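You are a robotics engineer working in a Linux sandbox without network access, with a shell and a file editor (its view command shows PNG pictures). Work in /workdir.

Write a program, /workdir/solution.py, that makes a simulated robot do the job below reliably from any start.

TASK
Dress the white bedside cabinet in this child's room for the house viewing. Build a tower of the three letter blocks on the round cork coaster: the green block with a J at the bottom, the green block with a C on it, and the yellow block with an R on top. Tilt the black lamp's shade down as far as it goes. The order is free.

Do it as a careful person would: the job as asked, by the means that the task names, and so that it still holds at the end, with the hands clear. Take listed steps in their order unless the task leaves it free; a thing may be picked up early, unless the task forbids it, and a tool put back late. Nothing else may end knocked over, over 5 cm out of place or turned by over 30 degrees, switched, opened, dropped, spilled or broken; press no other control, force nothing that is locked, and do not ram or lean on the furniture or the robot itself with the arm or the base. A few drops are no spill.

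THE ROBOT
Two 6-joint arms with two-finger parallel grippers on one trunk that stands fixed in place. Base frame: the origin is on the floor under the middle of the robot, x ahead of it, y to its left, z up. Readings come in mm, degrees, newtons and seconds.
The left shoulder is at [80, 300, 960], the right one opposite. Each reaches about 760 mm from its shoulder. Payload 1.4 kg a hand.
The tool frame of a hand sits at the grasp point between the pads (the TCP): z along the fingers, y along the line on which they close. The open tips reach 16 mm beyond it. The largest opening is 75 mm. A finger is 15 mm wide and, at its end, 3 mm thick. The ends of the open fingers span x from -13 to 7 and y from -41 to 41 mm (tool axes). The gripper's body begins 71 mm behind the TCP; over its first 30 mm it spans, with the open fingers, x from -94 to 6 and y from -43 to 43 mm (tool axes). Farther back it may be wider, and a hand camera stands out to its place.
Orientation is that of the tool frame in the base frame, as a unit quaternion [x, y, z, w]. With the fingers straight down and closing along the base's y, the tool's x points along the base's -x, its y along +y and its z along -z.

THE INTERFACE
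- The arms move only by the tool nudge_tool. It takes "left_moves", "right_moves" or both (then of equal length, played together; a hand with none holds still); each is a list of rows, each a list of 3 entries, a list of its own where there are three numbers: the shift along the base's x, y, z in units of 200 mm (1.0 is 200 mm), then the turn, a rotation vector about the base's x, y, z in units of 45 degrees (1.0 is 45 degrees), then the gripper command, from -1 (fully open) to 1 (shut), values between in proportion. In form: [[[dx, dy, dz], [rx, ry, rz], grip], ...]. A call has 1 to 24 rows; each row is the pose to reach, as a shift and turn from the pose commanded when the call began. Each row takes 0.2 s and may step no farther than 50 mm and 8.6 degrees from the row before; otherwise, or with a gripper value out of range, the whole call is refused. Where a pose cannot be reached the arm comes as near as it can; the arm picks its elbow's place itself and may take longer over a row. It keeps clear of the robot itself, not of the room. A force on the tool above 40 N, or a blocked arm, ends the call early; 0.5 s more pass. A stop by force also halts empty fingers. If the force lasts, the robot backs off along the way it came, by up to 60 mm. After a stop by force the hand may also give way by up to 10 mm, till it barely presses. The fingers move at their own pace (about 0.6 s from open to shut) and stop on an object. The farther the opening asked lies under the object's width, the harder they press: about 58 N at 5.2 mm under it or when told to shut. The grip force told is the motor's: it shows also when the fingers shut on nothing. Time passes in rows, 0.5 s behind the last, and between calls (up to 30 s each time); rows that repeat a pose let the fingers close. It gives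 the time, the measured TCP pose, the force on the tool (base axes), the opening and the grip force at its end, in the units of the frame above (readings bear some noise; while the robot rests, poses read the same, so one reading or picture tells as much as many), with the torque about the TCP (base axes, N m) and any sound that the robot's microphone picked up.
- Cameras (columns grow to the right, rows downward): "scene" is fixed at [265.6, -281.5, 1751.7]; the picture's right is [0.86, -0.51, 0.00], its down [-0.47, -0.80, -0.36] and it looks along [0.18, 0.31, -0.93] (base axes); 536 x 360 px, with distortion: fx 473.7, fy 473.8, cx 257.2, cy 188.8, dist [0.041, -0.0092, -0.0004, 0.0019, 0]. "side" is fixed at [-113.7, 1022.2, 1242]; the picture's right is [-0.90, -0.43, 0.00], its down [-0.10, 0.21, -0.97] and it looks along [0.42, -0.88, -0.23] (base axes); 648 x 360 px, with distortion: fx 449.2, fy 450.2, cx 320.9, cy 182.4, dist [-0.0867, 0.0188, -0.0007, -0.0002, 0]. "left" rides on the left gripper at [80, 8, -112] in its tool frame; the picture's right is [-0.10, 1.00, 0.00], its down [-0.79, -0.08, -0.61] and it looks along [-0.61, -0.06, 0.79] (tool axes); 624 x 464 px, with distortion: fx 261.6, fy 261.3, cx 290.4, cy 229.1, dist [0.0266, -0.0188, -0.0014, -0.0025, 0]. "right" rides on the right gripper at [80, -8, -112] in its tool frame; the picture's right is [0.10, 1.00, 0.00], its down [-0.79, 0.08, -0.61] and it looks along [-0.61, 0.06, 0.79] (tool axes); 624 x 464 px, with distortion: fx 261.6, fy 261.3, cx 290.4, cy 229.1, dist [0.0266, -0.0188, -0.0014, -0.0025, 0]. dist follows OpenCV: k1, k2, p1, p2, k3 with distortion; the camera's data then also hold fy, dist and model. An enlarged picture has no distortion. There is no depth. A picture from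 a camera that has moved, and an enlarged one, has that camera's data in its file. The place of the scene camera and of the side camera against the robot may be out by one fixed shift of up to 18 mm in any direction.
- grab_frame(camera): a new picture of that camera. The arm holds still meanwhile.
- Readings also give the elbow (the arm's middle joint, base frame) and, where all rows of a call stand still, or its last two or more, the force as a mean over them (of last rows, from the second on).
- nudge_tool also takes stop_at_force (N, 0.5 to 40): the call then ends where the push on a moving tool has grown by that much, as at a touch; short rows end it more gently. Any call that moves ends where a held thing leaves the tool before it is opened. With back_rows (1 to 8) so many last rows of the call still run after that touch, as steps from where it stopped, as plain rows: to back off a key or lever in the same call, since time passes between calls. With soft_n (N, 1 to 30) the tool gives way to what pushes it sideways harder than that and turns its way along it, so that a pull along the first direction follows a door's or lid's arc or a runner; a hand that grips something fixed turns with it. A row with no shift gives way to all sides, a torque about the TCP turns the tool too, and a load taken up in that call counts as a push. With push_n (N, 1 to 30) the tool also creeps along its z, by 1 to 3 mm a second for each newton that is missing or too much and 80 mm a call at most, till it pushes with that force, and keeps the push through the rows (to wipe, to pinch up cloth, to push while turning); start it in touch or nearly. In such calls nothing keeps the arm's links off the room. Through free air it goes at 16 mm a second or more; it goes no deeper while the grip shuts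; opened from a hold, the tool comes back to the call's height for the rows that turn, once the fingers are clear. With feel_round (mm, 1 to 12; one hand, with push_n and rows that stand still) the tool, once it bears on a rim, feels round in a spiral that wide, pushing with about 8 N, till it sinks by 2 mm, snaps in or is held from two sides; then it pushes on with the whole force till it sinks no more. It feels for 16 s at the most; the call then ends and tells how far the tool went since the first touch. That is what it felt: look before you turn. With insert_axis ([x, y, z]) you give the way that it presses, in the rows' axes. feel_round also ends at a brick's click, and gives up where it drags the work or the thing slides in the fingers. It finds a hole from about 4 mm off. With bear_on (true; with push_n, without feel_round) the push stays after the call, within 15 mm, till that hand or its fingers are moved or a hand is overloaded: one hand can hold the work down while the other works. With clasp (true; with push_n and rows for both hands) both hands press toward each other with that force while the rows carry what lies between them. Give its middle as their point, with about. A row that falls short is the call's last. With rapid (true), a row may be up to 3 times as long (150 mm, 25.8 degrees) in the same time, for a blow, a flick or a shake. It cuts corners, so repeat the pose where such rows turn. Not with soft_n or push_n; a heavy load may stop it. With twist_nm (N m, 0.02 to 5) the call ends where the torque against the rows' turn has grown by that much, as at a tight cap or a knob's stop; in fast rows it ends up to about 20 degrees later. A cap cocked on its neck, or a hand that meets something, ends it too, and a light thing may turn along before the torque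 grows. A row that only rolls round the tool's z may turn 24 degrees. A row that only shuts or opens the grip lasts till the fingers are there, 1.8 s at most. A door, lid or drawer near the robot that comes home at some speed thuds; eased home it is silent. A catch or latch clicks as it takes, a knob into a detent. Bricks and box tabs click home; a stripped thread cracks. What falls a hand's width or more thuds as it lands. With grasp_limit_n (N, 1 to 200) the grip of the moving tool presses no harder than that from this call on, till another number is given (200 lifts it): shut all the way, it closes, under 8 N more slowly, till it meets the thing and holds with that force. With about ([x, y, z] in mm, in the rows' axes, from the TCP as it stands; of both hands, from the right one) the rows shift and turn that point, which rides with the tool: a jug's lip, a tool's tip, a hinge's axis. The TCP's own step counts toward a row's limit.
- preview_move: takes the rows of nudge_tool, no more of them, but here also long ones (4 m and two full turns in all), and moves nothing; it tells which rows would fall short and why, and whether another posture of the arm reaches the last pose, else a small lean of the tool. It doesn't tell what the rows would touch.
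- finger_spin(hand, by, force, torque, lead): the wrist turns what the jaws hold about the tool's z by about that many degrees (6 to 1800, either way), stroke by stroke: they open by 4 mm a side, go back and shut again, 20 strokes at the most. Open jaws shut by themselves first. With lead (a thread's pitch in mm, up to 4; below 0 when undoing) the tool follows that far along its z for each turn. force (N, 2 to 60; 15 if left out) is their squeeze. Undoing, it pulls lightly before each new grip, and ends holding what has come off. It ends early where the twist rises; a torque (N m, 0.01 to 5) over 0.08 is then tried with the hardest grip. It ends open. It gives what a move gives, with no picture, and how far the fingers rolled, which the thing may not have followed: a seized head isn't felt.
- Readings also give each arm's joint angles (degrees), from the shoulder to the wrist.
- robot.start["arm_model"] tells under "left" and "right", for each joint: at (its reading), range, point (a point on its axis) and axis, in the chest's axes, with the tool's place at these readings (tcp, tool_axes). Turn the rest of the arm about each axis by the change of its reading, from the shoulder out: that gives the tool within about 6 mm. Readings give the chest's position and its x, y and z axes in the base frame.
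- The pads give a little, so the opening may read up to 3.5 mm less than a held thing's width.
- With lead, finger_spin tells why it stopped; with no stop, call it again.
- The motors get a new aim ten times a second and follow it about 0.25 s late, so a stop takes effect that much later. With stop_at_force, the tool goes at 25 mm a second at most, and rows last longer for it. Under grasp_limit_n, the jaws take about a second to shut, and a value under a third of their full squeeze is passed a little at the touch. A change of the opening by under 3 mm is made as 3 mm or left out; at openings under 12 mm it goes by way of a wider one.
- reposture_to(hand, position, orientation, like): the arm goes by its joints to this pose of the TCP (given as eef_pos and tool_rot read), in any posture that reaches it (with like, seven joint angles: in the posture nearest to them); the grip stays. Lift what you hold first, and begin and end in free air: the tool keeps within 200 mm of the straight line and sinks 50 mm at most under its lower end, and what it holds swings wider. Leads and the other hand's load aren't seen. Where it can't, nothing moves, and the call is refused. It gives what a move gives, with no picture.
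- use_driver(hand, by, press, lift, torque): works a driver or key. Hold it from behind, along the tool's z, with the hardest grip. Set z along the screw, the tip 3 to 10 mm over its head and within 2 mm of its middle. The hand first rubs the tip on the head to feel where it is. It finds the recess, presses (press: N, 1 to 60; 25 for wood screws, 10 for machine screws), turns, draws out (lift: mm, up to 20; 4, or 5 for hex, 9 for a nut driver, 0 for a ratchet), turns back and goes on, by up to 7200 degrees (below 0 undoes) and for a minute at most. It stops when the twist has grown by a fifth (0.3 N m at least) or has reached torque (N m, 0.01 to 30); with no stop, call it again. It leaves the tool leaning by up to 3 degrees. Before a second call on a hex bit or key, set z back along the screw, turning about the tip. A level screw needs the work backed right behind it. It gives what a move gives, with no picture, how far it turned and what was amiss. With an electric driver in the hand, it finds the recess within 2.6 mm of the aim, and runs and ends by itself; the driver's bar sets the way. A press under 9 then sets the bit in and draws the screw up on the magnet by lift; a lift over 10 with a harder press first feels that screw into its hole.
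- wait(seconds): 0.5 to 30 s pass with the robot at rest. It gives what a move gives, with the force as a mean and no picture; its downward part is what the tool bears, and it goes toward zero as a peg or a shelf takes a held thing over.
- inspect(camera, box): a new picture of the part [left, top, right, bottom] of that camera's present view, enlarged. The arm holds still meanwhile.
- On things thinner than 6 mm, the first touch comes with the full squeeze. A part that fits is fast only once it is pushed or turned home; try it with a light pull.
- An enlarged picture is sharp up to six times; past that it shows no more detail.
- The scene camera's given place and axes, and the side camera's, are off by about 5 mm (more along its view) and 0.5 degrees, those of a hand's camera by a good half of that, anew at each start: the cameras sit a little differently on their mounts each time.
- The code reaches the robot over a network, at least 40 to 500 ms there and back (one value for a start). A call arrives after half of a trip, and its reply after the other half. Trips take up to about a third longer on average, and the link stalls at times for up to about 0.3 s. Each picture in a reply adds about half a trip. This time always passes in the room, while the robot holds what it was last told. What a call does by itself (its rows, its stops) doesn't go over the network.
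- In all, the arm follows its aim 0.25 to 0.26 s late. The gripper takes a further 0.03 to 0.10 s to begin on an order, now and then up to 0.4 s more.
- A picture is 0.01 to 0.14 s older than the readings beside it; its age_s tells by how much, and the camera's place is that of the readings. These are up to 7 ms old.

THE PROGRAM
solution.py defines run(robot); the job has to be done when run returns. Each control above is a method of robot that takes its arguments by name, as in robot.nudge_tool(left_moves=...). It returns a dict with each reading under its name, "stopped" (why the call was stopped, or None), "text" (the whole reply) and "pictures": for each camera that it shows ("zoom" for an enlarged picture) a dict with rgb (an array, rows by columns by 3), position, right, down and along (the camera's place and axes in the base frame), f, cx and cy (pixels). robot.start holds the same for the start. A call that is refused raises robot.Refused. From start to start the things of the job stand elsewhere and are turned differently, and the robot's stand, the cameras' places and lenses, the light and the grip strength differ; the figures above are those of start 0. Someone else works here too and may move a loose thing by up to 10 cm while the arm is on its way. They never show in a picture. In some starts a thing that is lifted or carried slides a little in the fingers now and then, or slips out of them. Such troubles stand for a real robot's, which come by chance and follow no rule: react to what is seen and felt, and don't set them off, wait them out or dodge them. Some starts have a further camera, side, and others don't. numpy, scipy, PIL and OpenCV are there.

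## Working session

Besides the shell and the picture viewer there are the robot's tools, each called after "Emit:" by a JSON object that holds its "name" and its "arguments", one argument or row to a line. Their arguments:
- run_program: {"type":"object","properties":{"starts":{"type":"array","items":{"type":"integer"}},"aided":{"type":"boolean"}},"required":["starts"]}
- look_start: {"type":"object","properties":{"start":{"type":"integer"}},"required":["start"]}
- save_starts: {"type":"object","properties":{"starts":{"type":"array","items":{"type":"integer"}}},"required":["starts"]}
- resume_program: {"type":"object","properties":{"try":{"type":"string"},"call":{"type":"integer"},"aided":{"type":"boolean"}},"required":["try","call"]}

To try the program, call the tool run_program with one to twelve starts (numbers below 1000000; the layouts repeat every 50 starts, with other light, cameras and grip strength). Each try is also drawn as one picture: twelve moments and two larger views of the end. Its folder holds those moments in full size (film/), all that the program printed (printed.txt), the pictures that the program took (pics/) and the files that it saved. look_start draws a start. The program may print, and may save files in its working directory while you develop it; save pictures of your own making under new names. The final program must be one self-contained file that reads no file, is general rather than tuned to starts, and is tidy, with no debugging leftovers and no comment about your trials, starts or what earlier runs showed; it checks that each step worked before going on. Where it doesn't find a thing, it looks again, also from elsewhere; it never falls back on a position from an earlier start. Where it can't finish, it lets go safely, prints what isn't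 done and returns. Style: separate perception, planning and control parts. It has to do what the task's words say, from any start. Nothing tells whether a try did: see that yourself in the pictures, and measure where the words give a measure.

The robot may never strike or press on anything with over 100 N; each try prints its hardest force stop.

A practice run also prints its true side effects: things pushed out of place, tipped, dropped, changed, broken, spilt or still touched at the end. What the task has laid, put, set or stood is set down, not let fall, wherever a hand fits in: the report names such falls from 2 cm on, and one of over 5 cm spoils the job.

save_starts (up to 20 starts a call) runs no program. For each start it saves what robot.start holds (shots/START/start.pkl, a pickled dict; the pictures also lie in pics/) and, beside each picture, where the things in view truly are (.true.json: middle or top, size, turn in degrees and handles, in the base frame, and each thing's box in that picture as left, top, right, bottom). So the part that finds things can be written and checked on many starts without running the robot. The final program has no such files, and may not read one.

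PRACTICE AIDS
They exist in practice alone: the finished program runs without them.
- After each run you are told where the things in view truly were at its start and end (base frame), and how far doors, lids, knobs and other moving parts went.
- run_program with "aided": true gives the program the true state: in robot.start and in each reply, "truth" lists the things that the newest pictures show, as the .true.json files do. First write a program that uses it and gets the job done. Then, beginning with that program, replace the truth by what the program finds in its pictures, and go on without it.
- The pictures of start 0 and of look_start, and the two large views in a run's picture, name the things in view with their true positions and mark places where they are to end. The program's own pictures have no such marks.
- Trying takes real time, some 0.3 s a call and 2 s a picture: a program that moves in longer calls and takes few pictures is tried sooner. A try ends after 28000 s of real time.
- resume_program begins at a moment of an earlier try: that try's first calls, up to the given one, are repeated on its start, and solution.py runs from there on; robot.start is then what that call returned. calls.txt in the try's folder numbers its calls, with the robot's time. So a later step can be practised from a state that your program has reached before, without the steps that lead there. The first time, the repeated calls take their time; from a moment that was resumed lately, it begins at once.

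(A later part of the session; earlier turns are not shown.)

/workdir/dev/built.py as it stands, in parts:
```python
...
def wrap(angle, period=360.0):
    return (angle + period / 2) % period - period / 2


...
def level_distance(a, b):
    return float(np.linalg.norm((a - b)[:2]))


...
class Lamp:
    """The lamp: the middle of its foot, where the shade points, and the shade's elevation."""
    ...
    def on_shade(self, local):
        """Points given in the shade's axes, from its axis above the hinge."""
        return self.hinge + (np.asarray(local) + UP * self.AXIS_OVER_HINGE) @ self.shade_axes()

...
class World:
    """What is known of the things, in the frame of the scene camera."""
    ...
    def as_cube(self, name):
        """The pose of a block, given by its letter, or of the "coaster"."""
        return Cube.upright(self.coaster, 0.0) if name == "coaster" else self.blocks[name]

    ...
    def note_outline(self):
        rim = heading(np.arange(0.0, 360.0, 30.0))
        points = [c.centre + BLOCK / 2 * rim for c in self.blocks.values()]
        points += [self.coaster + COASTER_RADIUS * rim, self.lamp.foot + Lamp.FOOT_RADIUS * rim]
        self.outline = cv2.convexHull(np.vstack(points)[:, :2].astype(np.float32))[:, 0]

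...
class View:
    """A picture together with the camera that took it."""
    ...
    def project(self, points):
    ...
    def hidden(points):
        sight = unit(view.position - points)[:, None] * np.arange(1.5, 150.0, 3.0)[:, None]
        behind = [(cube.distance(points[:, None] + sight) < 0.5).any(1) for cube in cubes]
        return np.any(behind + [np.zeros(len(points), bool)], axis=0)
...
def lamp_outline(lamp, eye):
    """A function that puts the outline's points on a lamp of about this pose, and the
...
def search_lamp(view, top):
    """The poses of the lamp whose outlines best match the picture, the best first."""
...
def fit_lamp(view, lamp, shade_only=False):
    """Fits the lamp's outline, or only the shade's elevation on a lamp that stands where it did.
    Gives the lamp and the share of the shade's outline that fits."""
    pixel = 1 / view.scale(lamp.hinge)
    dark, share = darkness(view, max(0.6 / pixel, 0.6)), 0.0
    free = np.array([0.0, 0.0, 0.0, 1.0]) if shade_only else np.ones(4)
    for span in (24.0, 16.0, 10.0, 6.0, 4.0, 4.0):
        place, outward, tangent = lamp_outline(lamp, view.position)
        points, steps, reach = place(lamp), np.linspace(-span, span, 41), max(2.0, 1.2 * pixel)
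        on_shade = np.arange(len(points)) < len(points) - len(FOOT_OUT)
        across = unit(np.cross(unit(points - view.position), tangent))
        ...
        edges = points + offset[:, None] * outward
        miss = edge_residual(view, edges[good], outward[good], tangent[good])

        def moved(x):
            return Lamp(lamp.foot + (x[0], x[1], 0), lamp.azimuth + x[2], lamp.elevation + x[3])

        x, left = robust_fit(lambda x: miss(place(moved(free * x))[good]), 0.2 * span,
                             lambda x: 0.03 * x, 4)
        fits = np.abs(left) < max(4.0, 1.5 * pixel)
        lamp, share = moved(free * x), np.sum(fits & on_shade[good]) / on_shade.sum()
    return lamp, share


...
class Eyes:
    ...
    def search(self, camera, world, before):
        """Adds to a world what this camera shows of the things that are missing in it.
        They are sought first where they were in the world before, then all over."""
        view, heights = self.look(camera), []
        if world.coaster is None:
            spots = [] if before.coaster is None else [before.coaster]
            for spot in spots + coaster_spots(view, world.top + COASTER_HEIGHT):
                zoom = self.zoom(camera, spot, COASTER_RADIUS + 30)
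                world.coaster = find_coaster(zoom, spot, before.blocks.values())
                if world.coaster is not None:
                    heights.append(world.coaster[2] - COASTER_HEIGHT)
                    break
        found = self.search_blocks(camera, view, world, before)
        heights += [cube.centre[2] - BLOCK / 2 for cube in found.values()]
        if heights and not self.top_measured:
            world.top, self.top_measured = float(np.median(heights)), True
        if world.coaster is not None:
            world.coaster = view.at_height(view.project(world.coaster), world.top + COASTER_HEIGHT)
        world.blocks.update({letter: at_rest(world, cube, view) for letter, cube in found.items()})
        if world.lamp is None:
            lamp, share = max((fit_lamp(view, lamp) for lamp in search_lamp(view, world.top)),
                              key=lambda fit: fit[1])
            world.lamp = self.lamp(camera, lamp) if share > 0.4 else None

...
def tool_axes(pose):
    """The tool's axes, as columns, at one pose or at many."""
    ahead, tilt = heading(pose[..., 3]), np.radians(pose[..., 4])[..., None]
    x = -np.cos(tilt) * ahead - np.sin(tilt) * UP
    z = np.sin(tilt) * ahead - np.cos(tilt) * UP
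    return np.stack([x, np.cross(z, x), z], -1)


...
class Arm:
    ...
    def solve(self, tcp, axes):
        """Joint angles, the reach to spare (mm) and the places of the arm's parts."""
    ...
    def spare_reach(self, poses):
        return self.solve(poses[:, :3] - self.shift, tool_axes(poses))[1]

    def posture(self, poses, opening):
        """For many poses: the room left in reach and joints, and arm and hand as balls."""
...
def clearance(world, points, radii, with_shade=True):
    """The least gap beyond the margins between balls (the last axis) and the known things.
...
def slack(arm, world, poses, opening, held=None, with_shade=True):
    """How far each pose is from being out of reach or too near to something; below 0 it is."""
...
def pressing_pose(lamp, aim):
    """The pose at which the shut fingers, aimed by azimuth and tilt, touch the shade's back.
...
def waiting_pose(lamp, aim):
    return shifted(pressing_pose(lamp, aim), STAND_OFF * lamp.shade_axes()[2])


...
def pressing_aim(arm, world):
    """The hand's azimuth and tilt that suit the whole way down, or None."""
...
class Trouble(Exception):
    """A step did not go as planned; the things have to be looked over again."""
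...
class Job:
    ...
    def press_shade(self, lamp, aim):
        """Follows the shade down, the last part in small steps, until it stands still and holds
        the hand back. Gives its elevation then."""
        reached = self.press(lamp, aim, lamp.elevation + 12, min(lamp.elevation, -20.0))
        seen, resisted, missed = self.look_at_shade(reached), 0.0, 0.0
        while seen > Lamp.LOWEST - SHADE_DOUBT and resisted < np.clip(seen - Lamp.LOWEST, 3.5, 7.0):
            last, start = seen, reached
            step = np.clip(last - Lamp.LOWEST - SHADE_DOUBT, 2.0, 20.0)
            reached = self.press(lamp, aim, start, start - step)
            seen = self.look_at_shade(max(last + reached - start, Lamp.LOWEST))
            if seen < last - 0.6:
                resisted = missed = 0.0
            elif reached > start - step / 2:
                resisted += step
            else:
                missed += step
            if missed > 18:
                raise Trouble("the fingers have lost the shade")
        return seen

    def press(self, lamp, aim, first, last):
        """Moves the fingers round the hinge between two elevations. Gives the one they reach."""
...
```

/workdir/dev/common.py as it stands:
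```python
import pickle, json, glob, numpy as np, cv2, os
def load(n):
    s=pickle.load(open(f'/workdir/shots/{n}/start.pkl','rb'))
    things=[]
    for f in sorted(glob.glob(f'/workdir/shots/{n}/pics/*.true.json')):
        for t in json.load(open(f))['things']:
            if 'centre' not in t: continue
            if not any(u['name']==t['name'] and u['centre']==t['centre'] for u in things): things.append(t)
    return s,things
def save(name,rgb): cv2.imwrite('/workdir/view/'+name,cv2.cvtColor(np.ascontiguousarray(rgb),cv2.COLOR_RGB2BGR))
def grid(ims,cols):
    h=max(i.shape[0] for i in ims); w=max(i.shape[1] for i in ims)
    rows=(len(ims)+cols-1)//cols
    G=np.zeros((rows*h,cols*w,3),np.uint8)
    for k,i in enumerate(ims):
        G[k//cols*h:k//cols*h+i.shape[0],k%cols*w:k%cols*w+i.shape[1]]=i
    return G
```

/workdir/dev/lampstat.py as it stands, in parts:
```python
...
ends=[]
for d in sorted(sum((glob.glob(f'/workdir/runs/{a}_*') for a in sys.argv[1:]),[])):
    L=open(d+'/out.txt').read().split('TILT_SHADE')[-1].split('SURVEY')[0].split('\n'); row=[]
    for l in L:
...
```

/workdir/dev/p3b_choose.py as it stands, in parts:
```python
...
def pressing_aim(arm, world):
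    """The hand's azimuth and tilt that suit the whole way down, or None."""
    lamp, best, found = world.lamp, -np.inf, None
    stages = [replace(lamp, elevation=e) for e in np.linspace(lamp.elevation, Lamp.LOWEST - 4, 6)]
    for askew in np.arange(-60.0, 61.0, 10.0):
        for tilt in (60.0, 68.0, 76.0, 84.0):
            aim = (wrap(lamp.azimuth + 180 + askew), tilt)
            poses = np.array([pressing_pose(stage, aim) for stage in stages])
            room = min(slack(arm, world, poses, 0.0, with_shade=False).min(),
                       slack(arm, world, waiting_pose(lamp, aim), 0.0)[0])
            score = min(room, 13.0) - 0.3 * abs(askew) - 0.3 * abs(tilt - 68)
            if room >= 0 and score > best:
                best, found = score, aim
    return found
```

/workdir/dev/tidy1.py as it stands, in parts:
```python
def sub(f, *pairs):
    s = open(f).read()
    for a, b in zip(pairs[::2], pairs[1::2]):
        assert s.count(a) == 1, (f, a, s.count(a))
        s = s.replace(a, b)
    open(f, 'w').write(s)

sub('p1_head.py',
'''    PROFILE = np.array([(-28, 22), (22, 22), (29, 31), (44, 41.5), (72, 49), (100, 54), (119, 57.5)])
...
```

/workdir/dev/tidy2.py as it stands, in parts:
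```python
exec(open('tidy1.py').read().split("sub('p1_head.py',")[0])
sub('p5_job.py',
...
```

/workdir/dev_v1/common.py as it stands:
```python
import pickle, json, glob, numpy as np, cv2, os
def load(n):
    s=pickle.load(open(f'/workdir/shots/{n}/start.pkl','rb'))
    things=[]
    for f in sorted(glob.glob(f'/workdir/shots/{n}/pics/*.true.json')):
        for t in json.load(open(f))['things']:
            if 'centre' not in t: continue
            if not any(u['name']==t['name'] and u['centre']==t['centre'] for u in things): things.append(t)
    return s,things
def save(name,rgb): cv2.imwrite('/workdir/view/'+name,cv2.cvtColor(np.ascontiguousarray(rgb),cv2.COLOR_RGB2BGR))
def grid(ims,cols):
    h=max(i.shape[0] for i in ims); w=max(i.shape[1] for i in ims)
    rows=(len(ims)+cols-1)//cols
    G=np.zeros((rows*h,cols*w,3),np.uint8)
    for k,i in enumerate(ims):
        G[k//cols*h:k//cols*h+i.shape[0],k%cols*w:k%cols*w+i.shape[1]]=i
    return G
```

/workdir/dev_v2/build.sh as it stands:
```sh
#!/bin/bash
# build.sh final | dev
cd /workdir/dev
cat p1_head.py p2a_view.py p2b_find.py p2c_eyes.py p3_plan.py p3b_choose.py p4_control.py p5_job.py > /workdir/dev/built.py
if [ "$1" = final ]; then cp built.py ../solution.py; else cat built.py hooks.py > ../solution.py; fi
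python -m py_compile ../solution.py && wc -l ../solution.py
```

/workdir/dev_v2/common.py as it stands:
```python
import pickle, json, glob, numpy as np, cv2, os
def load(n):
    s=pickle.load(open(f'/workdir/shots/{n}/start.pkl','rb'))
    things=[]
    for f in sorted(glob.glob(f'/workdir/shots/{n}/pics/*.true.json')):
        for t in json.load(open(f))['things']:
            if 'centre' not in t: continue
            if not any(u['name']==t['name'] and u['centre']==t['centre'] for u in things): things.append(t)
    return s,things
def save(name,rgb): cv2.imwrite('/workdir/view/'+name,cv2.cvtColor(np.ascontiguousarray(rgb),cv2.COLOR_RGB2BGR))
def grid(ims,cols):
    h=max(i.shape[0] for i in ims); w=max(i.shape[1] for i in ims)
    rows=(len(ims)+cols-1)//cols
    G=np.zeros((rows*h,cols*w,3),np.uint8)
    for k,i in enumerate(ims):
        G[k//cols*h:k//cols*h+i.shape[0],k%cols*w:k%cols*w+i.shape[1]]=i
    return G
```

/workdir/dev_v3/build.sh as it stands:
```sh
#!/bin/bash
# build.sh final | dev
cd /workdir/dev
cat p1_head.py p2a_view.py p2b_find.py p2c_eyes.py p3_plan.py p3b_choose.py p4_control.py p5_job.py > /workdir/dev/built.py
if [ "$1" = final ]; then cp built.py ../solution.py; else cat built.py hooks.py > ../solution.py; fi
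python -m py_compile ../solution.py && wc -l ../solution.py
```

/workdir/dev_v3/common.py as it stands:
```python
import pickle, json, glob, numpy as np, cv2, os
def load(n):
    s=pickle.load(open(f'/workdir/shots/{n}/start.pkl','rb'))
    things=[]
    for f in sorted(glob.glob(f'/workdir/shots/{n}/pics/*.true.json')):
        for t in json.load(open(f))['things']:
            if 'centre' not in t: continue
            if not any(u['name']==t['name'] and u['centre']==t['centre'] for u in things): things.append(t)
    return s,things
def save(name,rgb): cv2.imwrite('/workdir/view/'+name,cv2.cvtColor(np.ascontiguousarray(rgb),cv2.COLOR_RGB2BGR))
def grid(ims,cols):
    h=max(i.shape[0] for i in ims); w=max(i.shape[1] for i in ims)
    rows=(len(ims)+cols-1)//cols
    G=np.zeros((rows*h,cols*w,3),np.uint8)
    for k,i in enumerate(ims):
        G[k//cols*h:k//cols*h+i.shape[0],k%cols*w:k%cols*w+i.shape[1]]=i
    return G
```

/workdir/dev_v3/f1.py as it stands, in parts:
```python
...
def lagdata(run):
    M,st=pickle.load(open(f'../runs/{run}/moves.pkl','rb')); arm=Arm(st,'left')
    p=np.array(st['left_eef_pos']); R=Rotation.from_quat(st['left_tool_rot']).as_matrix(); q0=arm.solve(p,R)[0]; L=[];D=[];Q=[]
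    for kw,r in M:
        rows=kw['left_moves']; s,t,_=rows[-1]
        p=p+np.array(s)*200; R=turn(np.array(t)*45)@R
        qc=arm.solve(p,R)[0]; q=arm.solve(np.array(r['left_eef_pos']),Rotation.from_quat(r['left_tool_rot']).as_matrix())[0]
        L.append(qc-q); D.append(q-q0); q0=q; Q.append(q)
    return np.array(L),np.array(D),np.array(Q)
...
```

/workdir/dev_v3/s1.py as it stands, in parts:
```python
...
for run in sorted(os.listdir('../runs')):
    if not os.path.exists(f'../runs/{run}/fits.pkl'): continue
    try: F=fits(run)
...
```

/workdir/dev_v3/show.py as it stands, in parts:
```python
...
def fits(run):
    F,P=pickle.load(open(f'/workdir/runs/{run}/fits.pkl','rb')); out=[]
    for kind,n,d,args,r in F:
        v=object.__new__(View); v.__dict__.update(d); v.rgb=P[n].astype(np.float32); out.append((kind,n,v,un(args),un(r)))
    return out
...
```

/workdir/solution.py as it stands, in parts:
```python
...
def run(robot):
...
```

Emit:
{"name": "resume_program", "arguments": {
  "try": "020_start7741",
  "call": 120,
  "aided": true
}}

```text
start 7741: the program ran to its end; ended at 176 s after 13 calls; force stops 0; side effects: none; picture: runs/022_start7741/film.png
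truly, at the start (base frame, mm): letter block middle [397.0, 133.0, 737.0], turned -151.0 degrees; coaster top [515.0, 59.0, 726.0], turned 109.0 degrees; letter block middle [578.0, 196.0, 737.0], turned -123.0 degrees; letter block middle [383.0, -55.0, 737.0], turned -150.0 degrees; lamp shade middle [497.0, -100.0, 1045.0], turned to 33.0 degrees (shut -30.0, open 35.0); desk lamp middle [510.0, -195.0, 871.0], turned -82.0 degrees; lamp switch middle [509.0, -191.0, 1037.0], turned to 90.0 degrees (shut 0.0, open 90.0); coaster middle [515.0, 59.0, 723.0], turned 109.0 degrees
truly, at the end (base frame, mm): letter block middle [515.0, 58.0, 743.0], turned -116.0 degrees; coaster top [515.0, 59.0, 726.0], turned 109.0 degrees; letter block middle [514.0, 58.0, 777.0], turned -116.0 degrees; letter block middle [515.0, 59.0, 811.0], turned -115.0 degrees; lamp shade middle [503.0, -102.0, 984.0], turned to -30.0 degrees (shut -30.0, open 35.0); lamp switch middle [508.0, -151.0, 1063.0], turned to 90.0 degrees (shut 0.0, open 90.0); coaster middle [515.0, 59.0, 723.0], turned 109.0 degrees; desk lamp middle [513.0, -195.0, 871.0], turned -84.0 degrees
truly, parts that move: lamp shade turns from -30 (shut) to 35 (open) degrees: 33 at the start, -30 to 33 on the way, -30 at the end; lamp switch turns from 0 (shut) to 90 (open) degrees: 90 at the start, 90 to 90 on the way, 90 at the end; cabinet left door turns from 0 (shut) to 105 (open) degrees: 0 at the start, 0 to 0 on the way, 0 at the end; tide pools book cover turns from 0 (shut) to 180 (open) degrees: -0 at the start, -0 to -0 on the way, -0 at the end; cabinet right door turns from 0 (shut) to 105 (open) degrees: 0 at the start, 0 to 0 on the way, 0 at the end
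F [-0.2, 1.2, 3.3] [487.8, -10.3, 985.6]
0 [-1.0, 1.4, 1.8] [488.1, -11.6, 982.4] [-27.3, [510.0, -195.0, 871.0]]
1 [-3.5, 2.5, 2.0] [489.0, -13.5, 976.7] [-30.0, [510.0, -195.0, 871.0]]
2 [-0.6, 3.4, 4.2] [489.4, -14.0, 976.9] [-30.0, [510.0, -195.0, 871.0]]
3 [-1.3, 4.8, 3.7] [490.5, -14.6, 976.8] [-30.0, [510.0, -195.0, 872.0]]
4 [-2.4, 5.1, 4.4] [493.8, -15.2, 977.1] [-30.0, [512.0, -196.0, 872.0]]
5 [-1.1, 6.5, 5.7] [496.7, -15.7, 977.2] [-30.0, [513.0, -196.0, 872.0]]
```

```bash
cd /workdir/dev; cat > aimstat.py <<'E'
import sys,glob,re,pickle,numpy as np, built as B
from dataclasses import replace
np.set_printoptions(precision=1,suppress=True)
def arr(s): return np.array(s.split(),float)
from common import load
for d in sorted(sum((glob.glob(f'/workdir/runs/{a}_*') for a in sys.argv[1:]),[]))[::3]:
    T=open(d+'/out.txt').read().split('TILT_SHADE')[0]
    off,sh=map(arr,re.findall(r'cal= \[([^\]]*)\] \[([^\]]*)\]',T)[-1])
    m=re.findall(r'lamp Lamp\(\[([^\]]*)\] az ([-\d.]+) el ([-\d.]+)',T)[-1]; foot=arr(m[0])
    n=int(d.split('start')[-1])%50; _,th=load(n); true=[t['centre'] for t in th if t['name']=='desk lamp'][0]
    _,st=pickle.load(open(d+'/moves.pkl','rb')); arm=B.Arm(st,'left'); arm.offsets,arm.shift=off,sh
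    out=[]
    for x,y in ((510,-245),(560,-245),(610,-245),(610,-195),(560,-145)):
        lamp=B.Lamp(foot+(x-true[0],y-true[1],0),float(m[1]),float(m[2]))
        w=B.World(top=foot[2],lamp=lamp); w.coaster=lamp.foot+(0,236,6); w.note_outline()
        aim=B.pressing_aim(arm,w)
        if aim is None: out.append('NONE'); continue
        P=np.array([B.pressing_pose(replace(lamp,elevation=e),aim) for e in np.linspace(lamp.elevation,-62,6)])
        r,c,rad=arm.posture(P,0.0)
        out.append(f'{B.wrap(aim[0]-lamp.azimuth-180):.0f}/{aim[1]:.0f}:reach{(arm.spare_reach(P)-14).min():.0f},j{r.min():.0f},c{B.clearance(w,c,rad,False).min():.0f},w{B.slack(arm,w,B.waiting_pose(lamp,aim),0.0)[0]:.0f}')
    print(n,off[3:],' '.join(out))
E
python aimstat.py 018 019 021
```

```text
30 [ 1.  -0.7  1.7] 0/84:reach53,j53,c84,w13 10/84:reach35,j35,c85,w13 40/84:reach31,j31,c85,w13 20/84:reach35,j35,c85,w13 0/84:reach48,j34,c84,w13
35 [ 2.3 -1.4 -3.5] 0/76:reach36,j36,c86,w14 10/84:reach45,j45,c85,w13 30/84:reach33,j33,c85,w13 10/84:reach27,j27,c85,w10 0/76:reach32,j32,c81,w13
42 [-1.2 -0.5 -2.1] 0/84:reach48,j48,c86,w13 10/84:reach30,j30,c85,w12 40/84:reach23,j23,c85,w6 20/84:reach29,j29,c85,w12 0/84:reach44,j37,c86,w13
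45 [-1.7  0.2  0.6] 0/84:reach41,j41,c81,w13 20/84:reach40,j40,c85,w13 40/84:reach22,j22,c85,w6 30/84:reach37,j37,c85,w13 0/84:reach34,j29,c81,w13
49 [-0.3  0.8  1.7] 0/76:reach32,j32,c76,w14 10/84:reach42,j42,c85,w13 30/84:reach33,j33,c85,w13 20/84:reach41,j41,c85,w13 0/84:reach51,j26,c80,w13
3 [ 2.3  1.4 -1.6] 0/84:reach53,j53,c84,w13 10/84:reach36,j36,c85,w13 40/84:reach31,j31,c85,w13 20/84:reach35,j35,c85,w13 0/84:reach49,j30,c84,w13
23 [-2.3 -2.2  8. ] 0/84:reach30,j30,c86,w12 30/84:reach37,j37,c85,w13 NONE 40/84:reach33,j33,c85,w13 10/84:reach51,j51,c85,w13
33 [ 4.7 -2.   4.3] 0/76:reach34,j34,c86,w14 10/84:reach43,j43,c85,w13 30/84:reach32,j32,c85,w13 20/84:reach43,j43,c85,w13 0/84:reach56,j39,c86,w13
48 [ 0.5 -0.6  1.7] 0/84:reach52,j52,c81,w13 10/84:reach35,j35,c85,w13 40/84:reach32,j32,c85,w13 20/84:reach35,j35,c85,w13 0/84:reach48,j32,c81,w13
```

```bash
cd /workdir/dev; cat > calstat.py <<'E'
import sys,glob,re,pickle,numpy as np, built as B
from dataclasses import replace
np.set_printoptions(precision=0,suppress=True,formatter={'float':lambda v:f'{v:4.0f}'})
def arr(s): return np.array(s.split(),float)
from common import load
rows=[]
for d in sorted(sum((glob.glob(f'/workdir/runs/{a}_*') for a in sys.argv[1:]),[])):
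    T=open(d+'/out.txt').read().split('TILT_SHADE')[0]
    off,sh=map(arr,re.findall(r'cal= \[([^\]]*)\] \[([^\]]*)\]',T)[-1])
    m=re.findall(r'lamp Lamp\(\[([^\]]*)\] az ([-\d.]+) el ([-\d.]+)',T)[-1]; foot=arr(m[0])
    n=int(d.split('start')[-1]); _,th=load(n%50); true=np.array([t['centre'] for t in th if t['name']=='desk lamp'][0]); true[2]=720
    _,st=pickle.load(open(d+'/moves.pkl','rb')); arm=B.Arm(st,'left'); arm.offsets,arm.shift=off,sh
    lamp=B.Lamp(foot+(610-true[0],-245-true[1],0),float(m[1]),float(m[2]))
    best=(-99,)
    for askew in np.arange(0.,61,10):
        for tilt in (76.,84.,90.):
            aim=(B.wrap(lamp.azimuth+180+askew),tilt); P=np.array([B.waiting_pose(lamp,aim),B.pressing_pose(lamp,aim)])
            sp=arm.spare_reach(P); el=arm.solve(P[:,:3]-sh,B.tool_axes(P))[0][:,2]-off[2]
            best=max(best,(sp[0],sp[1],el[0],askew,tilt))
    rows.append((best[0],f'{n:5d} off {off} shift-scene {sh-(foot-true)} spare,press,elbow,askew,tilt {np.array(best)}'))
for _,r in sorted(rows)[:9]: print(r)
print(np.round([r[0] for r in sorted(rows)]))
E
python calstat.py 017 018 019 021; python - <<'E'
import pickle,numpy as np
for d in ('017_start46','019_start96','017_start86','019_start78'):
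    M,st=pickle.load(open(f'/workdir/runs/{d}/moves.pkl','rb'))
    print(d,[round(r['left_joint angles'][3]) for k,r in M if r['left_eef_pos'][2]>1000])
E
```

```text
   73 off [   0   -0   -1   -2   -2    8] shift-scene [ -22    9   -5] spare,press,elbow,askew,tilt [  20   36   33   40   90]
   66 off [   0    0   -0   -5   -1   -1] shift-scene [ -29    0    3] spare,press,elbow,askew,tilt [  29   44   39   50   90]
   89 off [   0   -0    1   -5   -1   -1] shift-scene [ -21   -2    3] spare,press,elbow,askew,tilt [  35   50   42   50   90]
 7741 off [   0   -0   -0   -3    2    2] shift-scene [ -18  -10   -0] spare,press,elbow,askew,tilt [  36   52   43   50   90]
   42 off [   0   -0    1   -1   -0   -2] shift-scene [ -12    3   -0] spare,press,elbow,askew,tilt [  36   52   42   40   90]
   37 off [   0   -0   -0   -2   -0    3] shift-scene [ -15   -5   -7] spare,press,elbow,askew,tilt [  37   53   44   50   90]
   45 off [  -0   -0   -0   -2    0    1] shift-scene [ -13    3   -3] spare,press,elbow,askew,tilt [  37   52   44   50   90]
   43 off [  -0   -0   -0    1    1    1] shift-scene [  -0    3   -7] spare,press,elbow,askew,tilt [  39   56   45   40   90]
   41 off [  -0   -0    1   -3    3    2] shift-scene [ -15   -8   -0] spare,press,elbow,askew,tilt [  40   56   45   50   90]
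[  20   29   35   36   36   37   37   39   40   42   42   42   43   43
   44   44   45   45   45   45   45   46   47   48   50   51   51   52
   53   55   55   56   56   57   57   60]
017_start46 [92, 51, 52, 81, 89, 93, 93, 93, 94, 99]
019_start96 [95, 49, 48, 77, 86, 90, 91, 91, 96, 95]
017_start86 [82, 82, 53, 53, 82, 89, 93, 94, 94, 94]
019_start78 [70, 71, 53, 51, 78, 87, 91]
```

```bash
cd /workdir/dev; cat > replay.py <<'E'
"""replay.py RUNDIR DEVRUN: feeds a try's recorded pictures, in order, to the program."""
import sys, glob, json, pickle, numpy as np, cv2, built as B, mock
np.set_printoptions(precision=1, suppress=True)
d = '/workdir/runs/' + sys.argv[1] + '/pics/'
def pic(f):
    p = json.load(open(f)); p['rgb'] = cv2.imread(f[:-4] + 'png')[..., ::-1]; return p
files = sorted(f for f in glob.glob(d + '*.json') if 'true' not in f)
start = pickle.load(open(f'/workdir/runs/{sys.argv[2]}/moves.pkl', 'rb'))[1]
start['pictures'] = {f.split('_')[-1][:-5]: pic(f) for f in files if f.split('/')[-1].startswith('000')}
mock.load = lambda n: (start, None)
class Replay(mock.Mock):
    q = [f for f in files if not f.split('/')[-1].startswith('000')]
    def nxt(s):
        p = pic(s.q.pop(0))
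        if p['position'][2] < 1400:
            m = s.mount['left']; A = np.array([p['right'], p['down'], p['along']]).T @ np.array(m[1:])
            s.st['left_tool_rot'] = mock.R.from_matrix(A).as_quat(); s.st['left_eef_pos'] = np.array(p['position']) - A @ m[0]
        return p
    def grab_frame(s, camera): return dict(pictures={camera: s.nxt()})
    def inspect(s, camera, box): return dict(pictures={'zoom': s.nxt()})
m = Replay(0); m.width = 33.0
old = B.pressing_aim
def aim(arm, w):
    r = old(arm, w); print('AIM', r, arm.offsets, arm.shift, w.lamp, w.outline[:, 0].max(), 'left', len(m.q)); pickle.dump((arm, w), open('/tmp/aim.pkl', 'wb')); raise SystemExit
B.pressing_aim = aim
oc = B.Job.calibrate
def cal(j, w, name, seen):
    miss = seen.centre - w.as_cube(name).centre; oc(j, w, name, seen); print(name, miss, j.arm.offsets, j.arm.shift)
B.Job.calibrate = cal
B.run(m)
E
timeout 300 python replay.py 020_start23448 021_start23448 2>&1 | tail -22 | cut -c1-260; grep -h "cal=" ../runs/021_start23448/out.txt | tail -1
```

```text
J [-0.1 -0.2 -0.1] [-0.  -0.   0.5 -0.  -0.8  1.8] [ 8.1 -4.7 27. ]
J [1.2 1.1 0.2] [-0.1  0.   0.5 -0.1 -0.9  1.8] [ 7.  -4.9 27.1]
J [0.2 0.2 0.1] [-0.2  0.1  0.5 -0.2 -0.8  1.8] [ 6.9 -4.8 27.1]
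coaster [ 3.1 -1.2  0.4] [-0.3  0.3 -0.3  0.5 -0.8  1.4] [ 4.2 -2.  25.6]
coaster [ 0.1 -0.4 -0.3] [-0.2  0.3 -0.3  0.5 -0.8  1.5] [ 3.6 -2.  25.7]
coaster [-0.  -0.2  0.3] [-0.2  0.3 -0.2  0.3 -0.8  1.5] [ 3.5 -2.3 26. ]
C [ 0.7  2.5 -0.4] [-0.1  0.1  0.6 -0.3 -1.   1.9] [ 5.4 -6.2 28.4]
C [ 0.2 -0.1 -0.8] [-0.1  0.1  0.7 -0.5 -0.9  1.9] [ 4.7 -6.2 28.9]
C [ 0.  -0.9 -0. ] [ 0.   0.1  0.6 -0.4 -0.9  2. ] [ 4.  -6.2 28.8]
J [ 0.  -3.6  1.3] [ 0.3  0.2 -0.1  0.5 -1.   2. ] [ 2.4 -4.9 25.7]
J [ 0.2  0.  -0.1] [ 0.1  0.2 -0.3  0.4 -0.8  2. ] [ 2.  -3.  24.5]
J [ 0.2 -0.1 -0.1] [ 0.1  0.1 -0.2  0.5 -0.7  1.9] [ 1.9 -3.5 24.4]
R [-1.3 -1.5  0.8] [-0.2 -0.3  0.8  0.1 -0.6  1.7] [ 7.3 -4.1 25.3]
R [1.8 0.8 0.3] [-0.3 -0.2  0.3  0.3 -0.7  1.7] [ 5.4 -2.4 23.8]
R [-0.2 -0.7  0.1] [-0.3 -0.2  0.5  0.2 -0.6  1.6] [ 6.1 -2.3 24.6]
C [ 1.9  0.7 -0.5] [-0.4 -0.2  0.2  0.6 -0.5  1.6] [ 4.1 -2.6 23. ]
C [ 0.7 -0.1 -0.2] [-0.4 -0.3  0.1  0.6 -0.5  1.5] [ 3.3 -2.2 22.7]
C [-0.5 -0.3 -0.1] [-0.3 -0.2  0.1  0.5 -0.5  1.6] [ 3.4 -2.4 23.1]
C [ 0.1 -0.4 -0.2] [-0.2 -0.2  0.1  0.6 -0.6  1.6] [ 2.9 -2.3 23. ]
C [-0.1 -0.1  0.2] [-0.2 -0.2  0.   0.6 -0.5  1.7] [ 2.6 -2.5 22.6]
C [-0.5 -0.9  0. ] [-0.1 -0.1 -0.1  0.7 -0.5  1.6] [ 2.5 -2.6 22.9]
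AIM (np.float64(-72.07167128508723), 84.0) [-0.1 -0.1 -0.1  0.7 -0.5  1.6] [ 2.5 -2.6 22.9] Lamp(foot=array([ 561.9, -249.9,  744.1]), azimuth=np.float64(97.92832871491277), elevation=np.float64(6.026009387215705)) 635.90564 left 29
[157   180s]     cal= [-0.3  0.6  1.7 -1.9 -1.   1.3] [10.9 -4.3 35.8] pose [366.6 317.4 935.8 -34.8  50.8]
```

```bash
cd /workdir/dev; cat > endseq.py <<'E'
import sys, glob, json, numpy as np, cv2, built as B
from common import save, grid
d='/workdir/runs/020_start23448/pics/'
def view(f):
    p=json.load(open(f)); p['rgb']=cv2.imread(f[:-4]+'png')[...,::-1]; return B.View(p)
files=sorted(f for f in glob.glob(d+'*.json') if 'true' not in f)[-29:]
print([f.split('/')[-1][:-5] for f in files]); ims=[]
for i,f in enumerate(files):
    if 'scene' in f:
        v=view(f); fits=[B.fit_lamp(v,l) for l in B.search_lamp(v,744.1)]
        for l,q in fits: print(f[-14:],np.round(l.foot),round(l.azimuth),round(l.elevation),round(q,2))
        l=max(fits,key=lambda x:x[1])[0]; im=v.rgb.astype(np.uint8).copy()
        for p in v.project(B.lamp_outline(l,v.position)[0](l)): cv2.circle(im,tuple(np.rint(p).astype(int)),1,(255,0,0),-1)
        ims.append(im)
save('z.png',grid(ims,2))
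E
python endseq.py
```

```text
['128_zoom', '131_zoom', '133_zoom', '135_zoom', '137_zoom', '140_zoom', '142_zoom', '144_zoom', '146_zoom', '148_zoom', '150_zoom', '152_zoom', '157_zoom', '161_scene', '162_zoom', '163_zoom', '164_zoom', '165_zoom', '166_zoom', '167_zoom', '169_scene', '170_zoom', '171_zoom', '172_zoom', '173_zoom', '174_zoom', '175_left', '176_zoom', '177_zoom']
161_scene.json [ 559. -250.  744.] 98 -61 0.51
161_scene.json [ 559. -250.  744.] 99 -10 0.3
161_scene.json [ 559. -250.  744.] 98 -61 0.51
161_scene.json [ 559. -250.  744.] 99 -10 0.3
161_scene.json [234.  56. 744.] 359 -6 0.33
161_scene.json [570. -83. 744.] 262 -41 0.68
169_scene.json [ 559. -250.  744.] 98 -61 0.51
169_scene.json [ 559. -250.  744.] 99 -10 0.32
169_scene.json [ 559. -250.  744.] 98 -61 0.49
169_scene.json [ 559. -250.  744.] 99 -10 0.32
169_scene.json [234.  55. 744.] 359 -6 0.33
169_scene.json [572. -82. 744.] 261 -40 0.67
```

View /workdir/view/z.png

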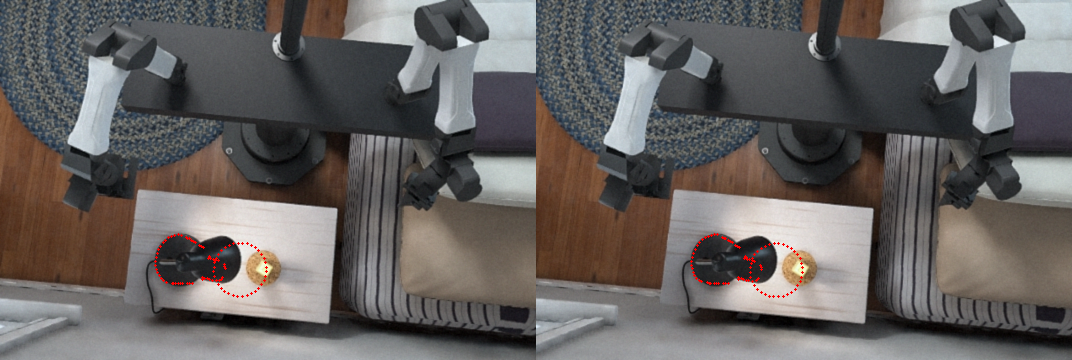

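```bash
cd /workdir/dev
cat > tidy3.py <<'E'
exec(open('tidy1.py').read().split("sub('p1_head.py',")[0])
sub('p2b_find.py',
'''    Gives the lamp and the share of the shade's outline that fits."""''',
'''    Gives the lamp and the share of its outline that fits; half of the foot's may be hidden."""''',
'''        fits = np.abs(left) < max(4.0, 1.5 * pixel)
        lamp, share = moved(free * x), np.sum(fits & on_shade[good]) / on_shade.sum()
''',
'''        fits = good.copy()
        fits[good] = np.abs(left) < max(4.0, 1.5 * pixel)
        lamp, share = moved(free * x), min(fits[on_shade].mean(), 2 * fits[~on_shade].mean())
''')
sub('p2c_eyes.py',
'''        if world.lamp is None:
            lamp, share''',
'''        if world.lamp is None and before.lamp is not None:
            world.lamp = self.lamp(camera, before.lamp)
        if world.lamp is None:
            lamp, share''')
sub('p5_job.py',
'''        """Follows the shade down, the last part in small steps, until it stands still and holds
        the hand back. Gives its elevation then."""''',
'''        """Follows the shade down, the last part in small steps, until it stands still and holds
        the hand back. Gives its elevation then. Friction alone can halt it just short of its
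        stop, so one firmer stroke follows, too short to shove the lamp away."""''',
'''                raise Trouble("the fingers have lost the shade")
        return seen
''',
'''                raise Trouble("the fingers have lost the shade")
        self.press(lamp, aim, reached, reached - np.clip(seen - Lamp.LOWEST + 4, 3.0, 8.0))
        return seen
''')
E
python tidy3.py && ./build.sh dev && cat > lampall.py <<'E'
import sys, glob, json, pickle, re, numpy as np, cv2, built as B
from common import load
from multiprocessing import Pool
src=open('built.py').read().replace("min(fits[on_shade].mean(), 2 * fits[~on_shade].mean())","(fits[on_shade].mean(), fits[~on_shade].mean())")
import types; M=types.ModuleType('M'); sys.modules['M']=M; exec(src,M.__dict__)
def jobs():
    for d in sorted(glob.glob('/workdir/runs/0[12]*')):
        n=int(d.split('start')[-1]); true=np.array([t['centre'] for t in load(n%50)[1] if t['name']=='desk lamp'][0])
        try:
            F,P=pickle.load(open(d+'/fits.pkl','rb')); seen=set()
            for kind,k,v,args,r in F:
                if kind=='fit_lamp' and k not in seen:
                    seen.add(k); V=object.__new__(M.View); V.__dict__.update(v); V.rgb=P[k].astype(np.float32)
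                    if np.any(V.dist!=0): yield 'search',n,k,V,args[0][1][2],true
                    else: yield 'zoom',n,k,V,args,true
        except FileNotFoundError: pass
def do(j):
    kind,n,k,V,a,true=j
    if kind=='search': R=[M.fit_lamp(V,l) for l in M.search_lamp(V,a)]
    else: R=[M.fit_lamp(V,M.Lamp(*a[0][1:]),*a[1:])]
    return kind+('S' if kind=='zoom' and a[1] else ''),n,k,[(bool(B.level_distance(l.foot,true)<45 and abs(B.wrap(l.azimuth-98))<8),l.elevation,q if q else (0,0)) for l,q in R]
with Pool(2) as p: out=p.map(do,list(jobs()),8)
pickle.dump(out,open('/tmp/lampall.pkl','wb'))
for kind in ('search','zoom','zoomS'):
    for ok in (True,False):
        Q=np.array([q for o in out if o[0]==kind for g,e,q in o[3] if g==ok]).reshape(-1,2)
        if len(Q): print(kind,ok,len(Q),'shade',np.percentile(Q[:,0],[0,5,50,95,100]).round(2),'foot',np.percentile(Q[:,1],[0,5,50,95,100]).round(2))
for o in out:
    if o[0]=='search':
        g,e,q=max(o[3],key=lambda r:min(r[2][0],2*r[2][1])); s=min(q[0],2*q[1]); w=max([min(q[0],2*q[1]) for g,e,q in o[3] if not g]+[0])
        if not g or s<0.55 or w>0.4: print(o[1],o[2],g,round(e),round(s,2),'best wrong',round(w,2))
E
timeout 570 python lampall.py
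```

```text
1856 ../solution.py
search False 486 shade [0.   0.   0.25 0.46 0.6 ] foot [0.   0.   0.   0.17 0.33]
zoom True 153 shade [0.61 0.67 0.79 0.93 0.96] foot [0.36 0.61 0.86 0.97 1.  ]
zoomS True 368 shade [0.46 0.56 0.74 0.86 0.95] foot [0.39 0.58 0.83 0.97 1.  ]
34 7 False -36 0.0 best wrong 0.0
34 132 False -13 0.21 best wrong 0.21
38 7 False 24 0.0 best wrong 0.0
38 21 False -14 0.0 best wrong 0.0
38 148 False -3 0.0 best wrong 0.0
46 7 False 5 0 best wrong 0
46 138 False 28 0.23 best wrong 0.23
62 7 False -55 0 best wrong 0
62 22 False 5 0 best wrong 0
62 156 False -12 0.33 best wrong 0.33
63 7 False 5 0 best wrong 0
63 21 False -19 0.35 best wrong 0.35
63 166 False 5 0 best wrong 0
65 7 False -25 0 best wrong 0
65 134 False 28 0.06 best wrong 0.06
66 7 False -1 0 best wrong 0
66 21 False -52 0.18 best wrong 0.18
66 164 False -23 0.33 best wrong 0.33
70 7 False 5 0 best wrong 0
70 155 False 29 0.23 best wrong 0.23
86 7 False 5 0 best wrong 0
86 138 False -55 0 best wrong 0
90 7 False -32 0.0 best wrong 0.0
90 131 False -55 0 best wrong 0
30 7 False -16 0.33 best wrong 0.33
30 152 False -1 0.19 best wrong 0.19
31 7 False 0 0.16 best wrong 0.16
31 142 False 47 0.17 best wrong 0.17
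32 7 False 10 0.23 best wrong 0.23
32 128 False -53 0.28 best wrong 0.28
35 7 False -13 0 best wrong 0
35 49 False -38 0.21 best wrong 0.21
35 159 False -65 0.3 best wrong 0.3
37 7 False 5 0 best wrong 0
37 137 False -9 0.28 best wrong 0.28
41 7 False 5 0 best wrong 0
41 136 False 8 0.0 best wrong 0.0
42 7 False 2 0.0 best wrong 0.0
42 147 False -51 0.28 best wrong 0.28
43 7 False -14 0.25 best wrong 0.25
43 140 False -20 0.28 best wrong 0.28
44 7 False 5 0 best wrong 0
44 155 False -41 0.18 best wrong 0.18
45 7 False -46 0.33 best wrong 0.33
45 21 False -71 0.19 best wrong 0.19
45 159 False 22 0.11 best wrong 0.11
47 7 False 5 0 best wrong 0
47 144 False -55 0 best wrong 0
48 7 False -48 0.21 best wrong 0.21
48 154 False -11 0.0 best wrong 0.0
49 7 False -4 0.22 best wrong 0.22
49 132 False 5 0 best wrong 0
50 7 False 5 0 best wrong 0
50 141 False -63 0.26 best wrong 0.26
51 7 False -58 0.19 best wrong 0.19
51 140 False -32 0.21 best wrong 0.21
53 7 False 12 0.19 best wrong 0.19
53 148 False -6 0.21 best wrong 0.21
54 7 False 5 0 best wrong 0
54 139 False 5 0 best wrong 0
57 7 False -44 0.23 best wrong 0.23
57 148 False -17 0.0 best wrong 0.0
73 7 False -7 0.22 best wrong 0.22
73 153 False -25 0.28 best wrong 0.28
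77 5 False -23 0.0 best wrong 0.0
77 134 False -4 0.0 best wrong 0.0
78 7 False 18 0.0 best wrong 0.0
78 144 False -51 0 best wrong 0
83 7 False -24 0.32 best wrong 0.32
83 20 False -27 0.11 best wrong 0.11
83 169 False -13 0.11 best wrong 0.11
89 7 False -44 0.33 best wrong 0.33
89 144 False -2 0.0 best wrong 0.0
96 7 False 5 0 best wrong 0
96 21 False -11 0.33 best wrong 0.33
96 144 False -17 0.0 best wrong 0.0
23448 7 False 5 0 best wrong 0
23448 23 False 5 0 best wrong 0
23448 155 False 20 0.06 best wrong 0.06
7741 7 False -23 0.22 best wrong 0.22
7741 163 False 5 0 best wrong 0
```

```bash
cd /workdir/dev; cat > lampall.py <<'E'
import sys, glob, json, pickle, re, numpy as np, cv2, built as B
from common import load
from multiprocessing import Pool
def do(f):
    n=int(re.search(r'(?:start|shots/)(\d+)',f).group(1)); true=np.array([t['centre'] for t in load(n%50)[1] if t['name']=='desk lamp'][0])
    p=json.load(open(f)); p['rgb']=cv2.imread(f[:-4]+'png')[...,::-1]; V=B.View(p)
    R=[B.fit_lamp(V,l) for l in B.search_lamp(V,735.)]
    ok=lambda l: B.level_distance(l.foot,true)<50 and abs(B.wrap(l.azimuth-98))<10
    return f,max([(q,l.elevation) for l,q in R if ok(l)]+[(0,0)]),max([q for l,q in R if not ok(l)]+[0])
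files=sorted(glob.glob('/workdir/runs/0[12]*/pics/*_scene.json')+glob.glob('/workdir/shots/*/pics/*_scene.json'))
files=[f for f in files if 'shots' in f or '/000_' not in f]
with Pool(2) as p: out=p.map(do,files,4)
for low in (False,True):
    A=np.array([(g[0],w) for f,g,w in out if (g[1]<-30)==low]); print('down' if low else 'up',len(A),'right',np.percentile(A[:,0],[0,5,50]).round(2),'wrong',np.percentile(A[:,1],[50,95,100]).round(2))
for f,g,w in out:
    if g[0]<0.5 or w>g[0]-0.1: print(f[9:],np.round(g,2),round(w,2))
E
timeout 570 python lampall.py
```

```text
up 81 right [0.54 0.67 0.82] wrong [0.37 0.53 0.63]
down 34 right [0.51 0.55 0.73] wrong [0.34 0.5  0.56]
```

```bash
cd /workdir/dev; sed -i 's/for tilt in (60.0, 68.0, 76.0, 84.0):/for tilt in (60.0, 68.0, 76.0, 84.0, 90.0):/' p3b_choose.py; ./build.sh dev; python aimstat.py 019 | cut -c1-200; python - <<'E'
import sys; sys.path.insert(0,'/workdir/dev')
from common import load
import collections; D=collections.defaultdict(list)
for n in range(50):
    c=[t['centre'] for t in load(n)[1] if t['name']=='desk lamp'][0]; D[tuple(c[:2])].append(n)
for k in sorted(D): print(k,D[k])
E
rm -rf ../runs/017_* ../runs/018_*
```

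```text
1856 ../solution.py
49 [-0.3  0.8  1.7] 0/76:reach32,j32,c76,w14 0/90:reach36,j36,c82,w13 20/90:reach35,j35,c86,w13 10/90:reach37,j37,c86,w13 0/84:reach51,j26,c80,w13
3 [ 2.3  1.4 -1.6] 0/84:reach53,j53,c84,w13 0/90:reach31,j31,c86,w13 20/90:reach29,j29,c86,w13 10/90:reach33,j33,c87,w13 0/84:reach49,j30,c84,w13
23 [-2.3 -2.2  8. ] 0/84:reach30,j30,c86,w12 10/90:reach28,j28,c87,w12 40/90:reach22,j22,c85,w6 20/90:reach27,j27,c86,w11 0/90:reach45,j37,c87,w13
33 [ 4.7 -2.   4.3] 0/76:reach34,j34,c86,w14 0/90:reach40,j40,c86,w13 20/90:reach37,j37,c86,w13 10/90:reach41,j41,c86,w13 0/84:reach56,j39,c86,w13
(510.0, -245.0) [47]
(510.0, -195.0) [3, 24, 26, 41, 42, 49]
(510.0, -145.0) [17]
(560.0, -245.0) [11, 14, 19, 22, 25, 30, 31, 34, 48]
(560.0, -195.0) [0, 1, 5, 8, 10, 21, 29, 32, 33, 40, 43, 44]
(560.0, -145.0) [2, 7, 18, 23, 35, 37, 39, 45]
(610.0, -245.0) [28, 36, 46]
(610.0, -195.0) [4, 6, 9, 12, 13, 15, 16, 20, 27, 38]
```

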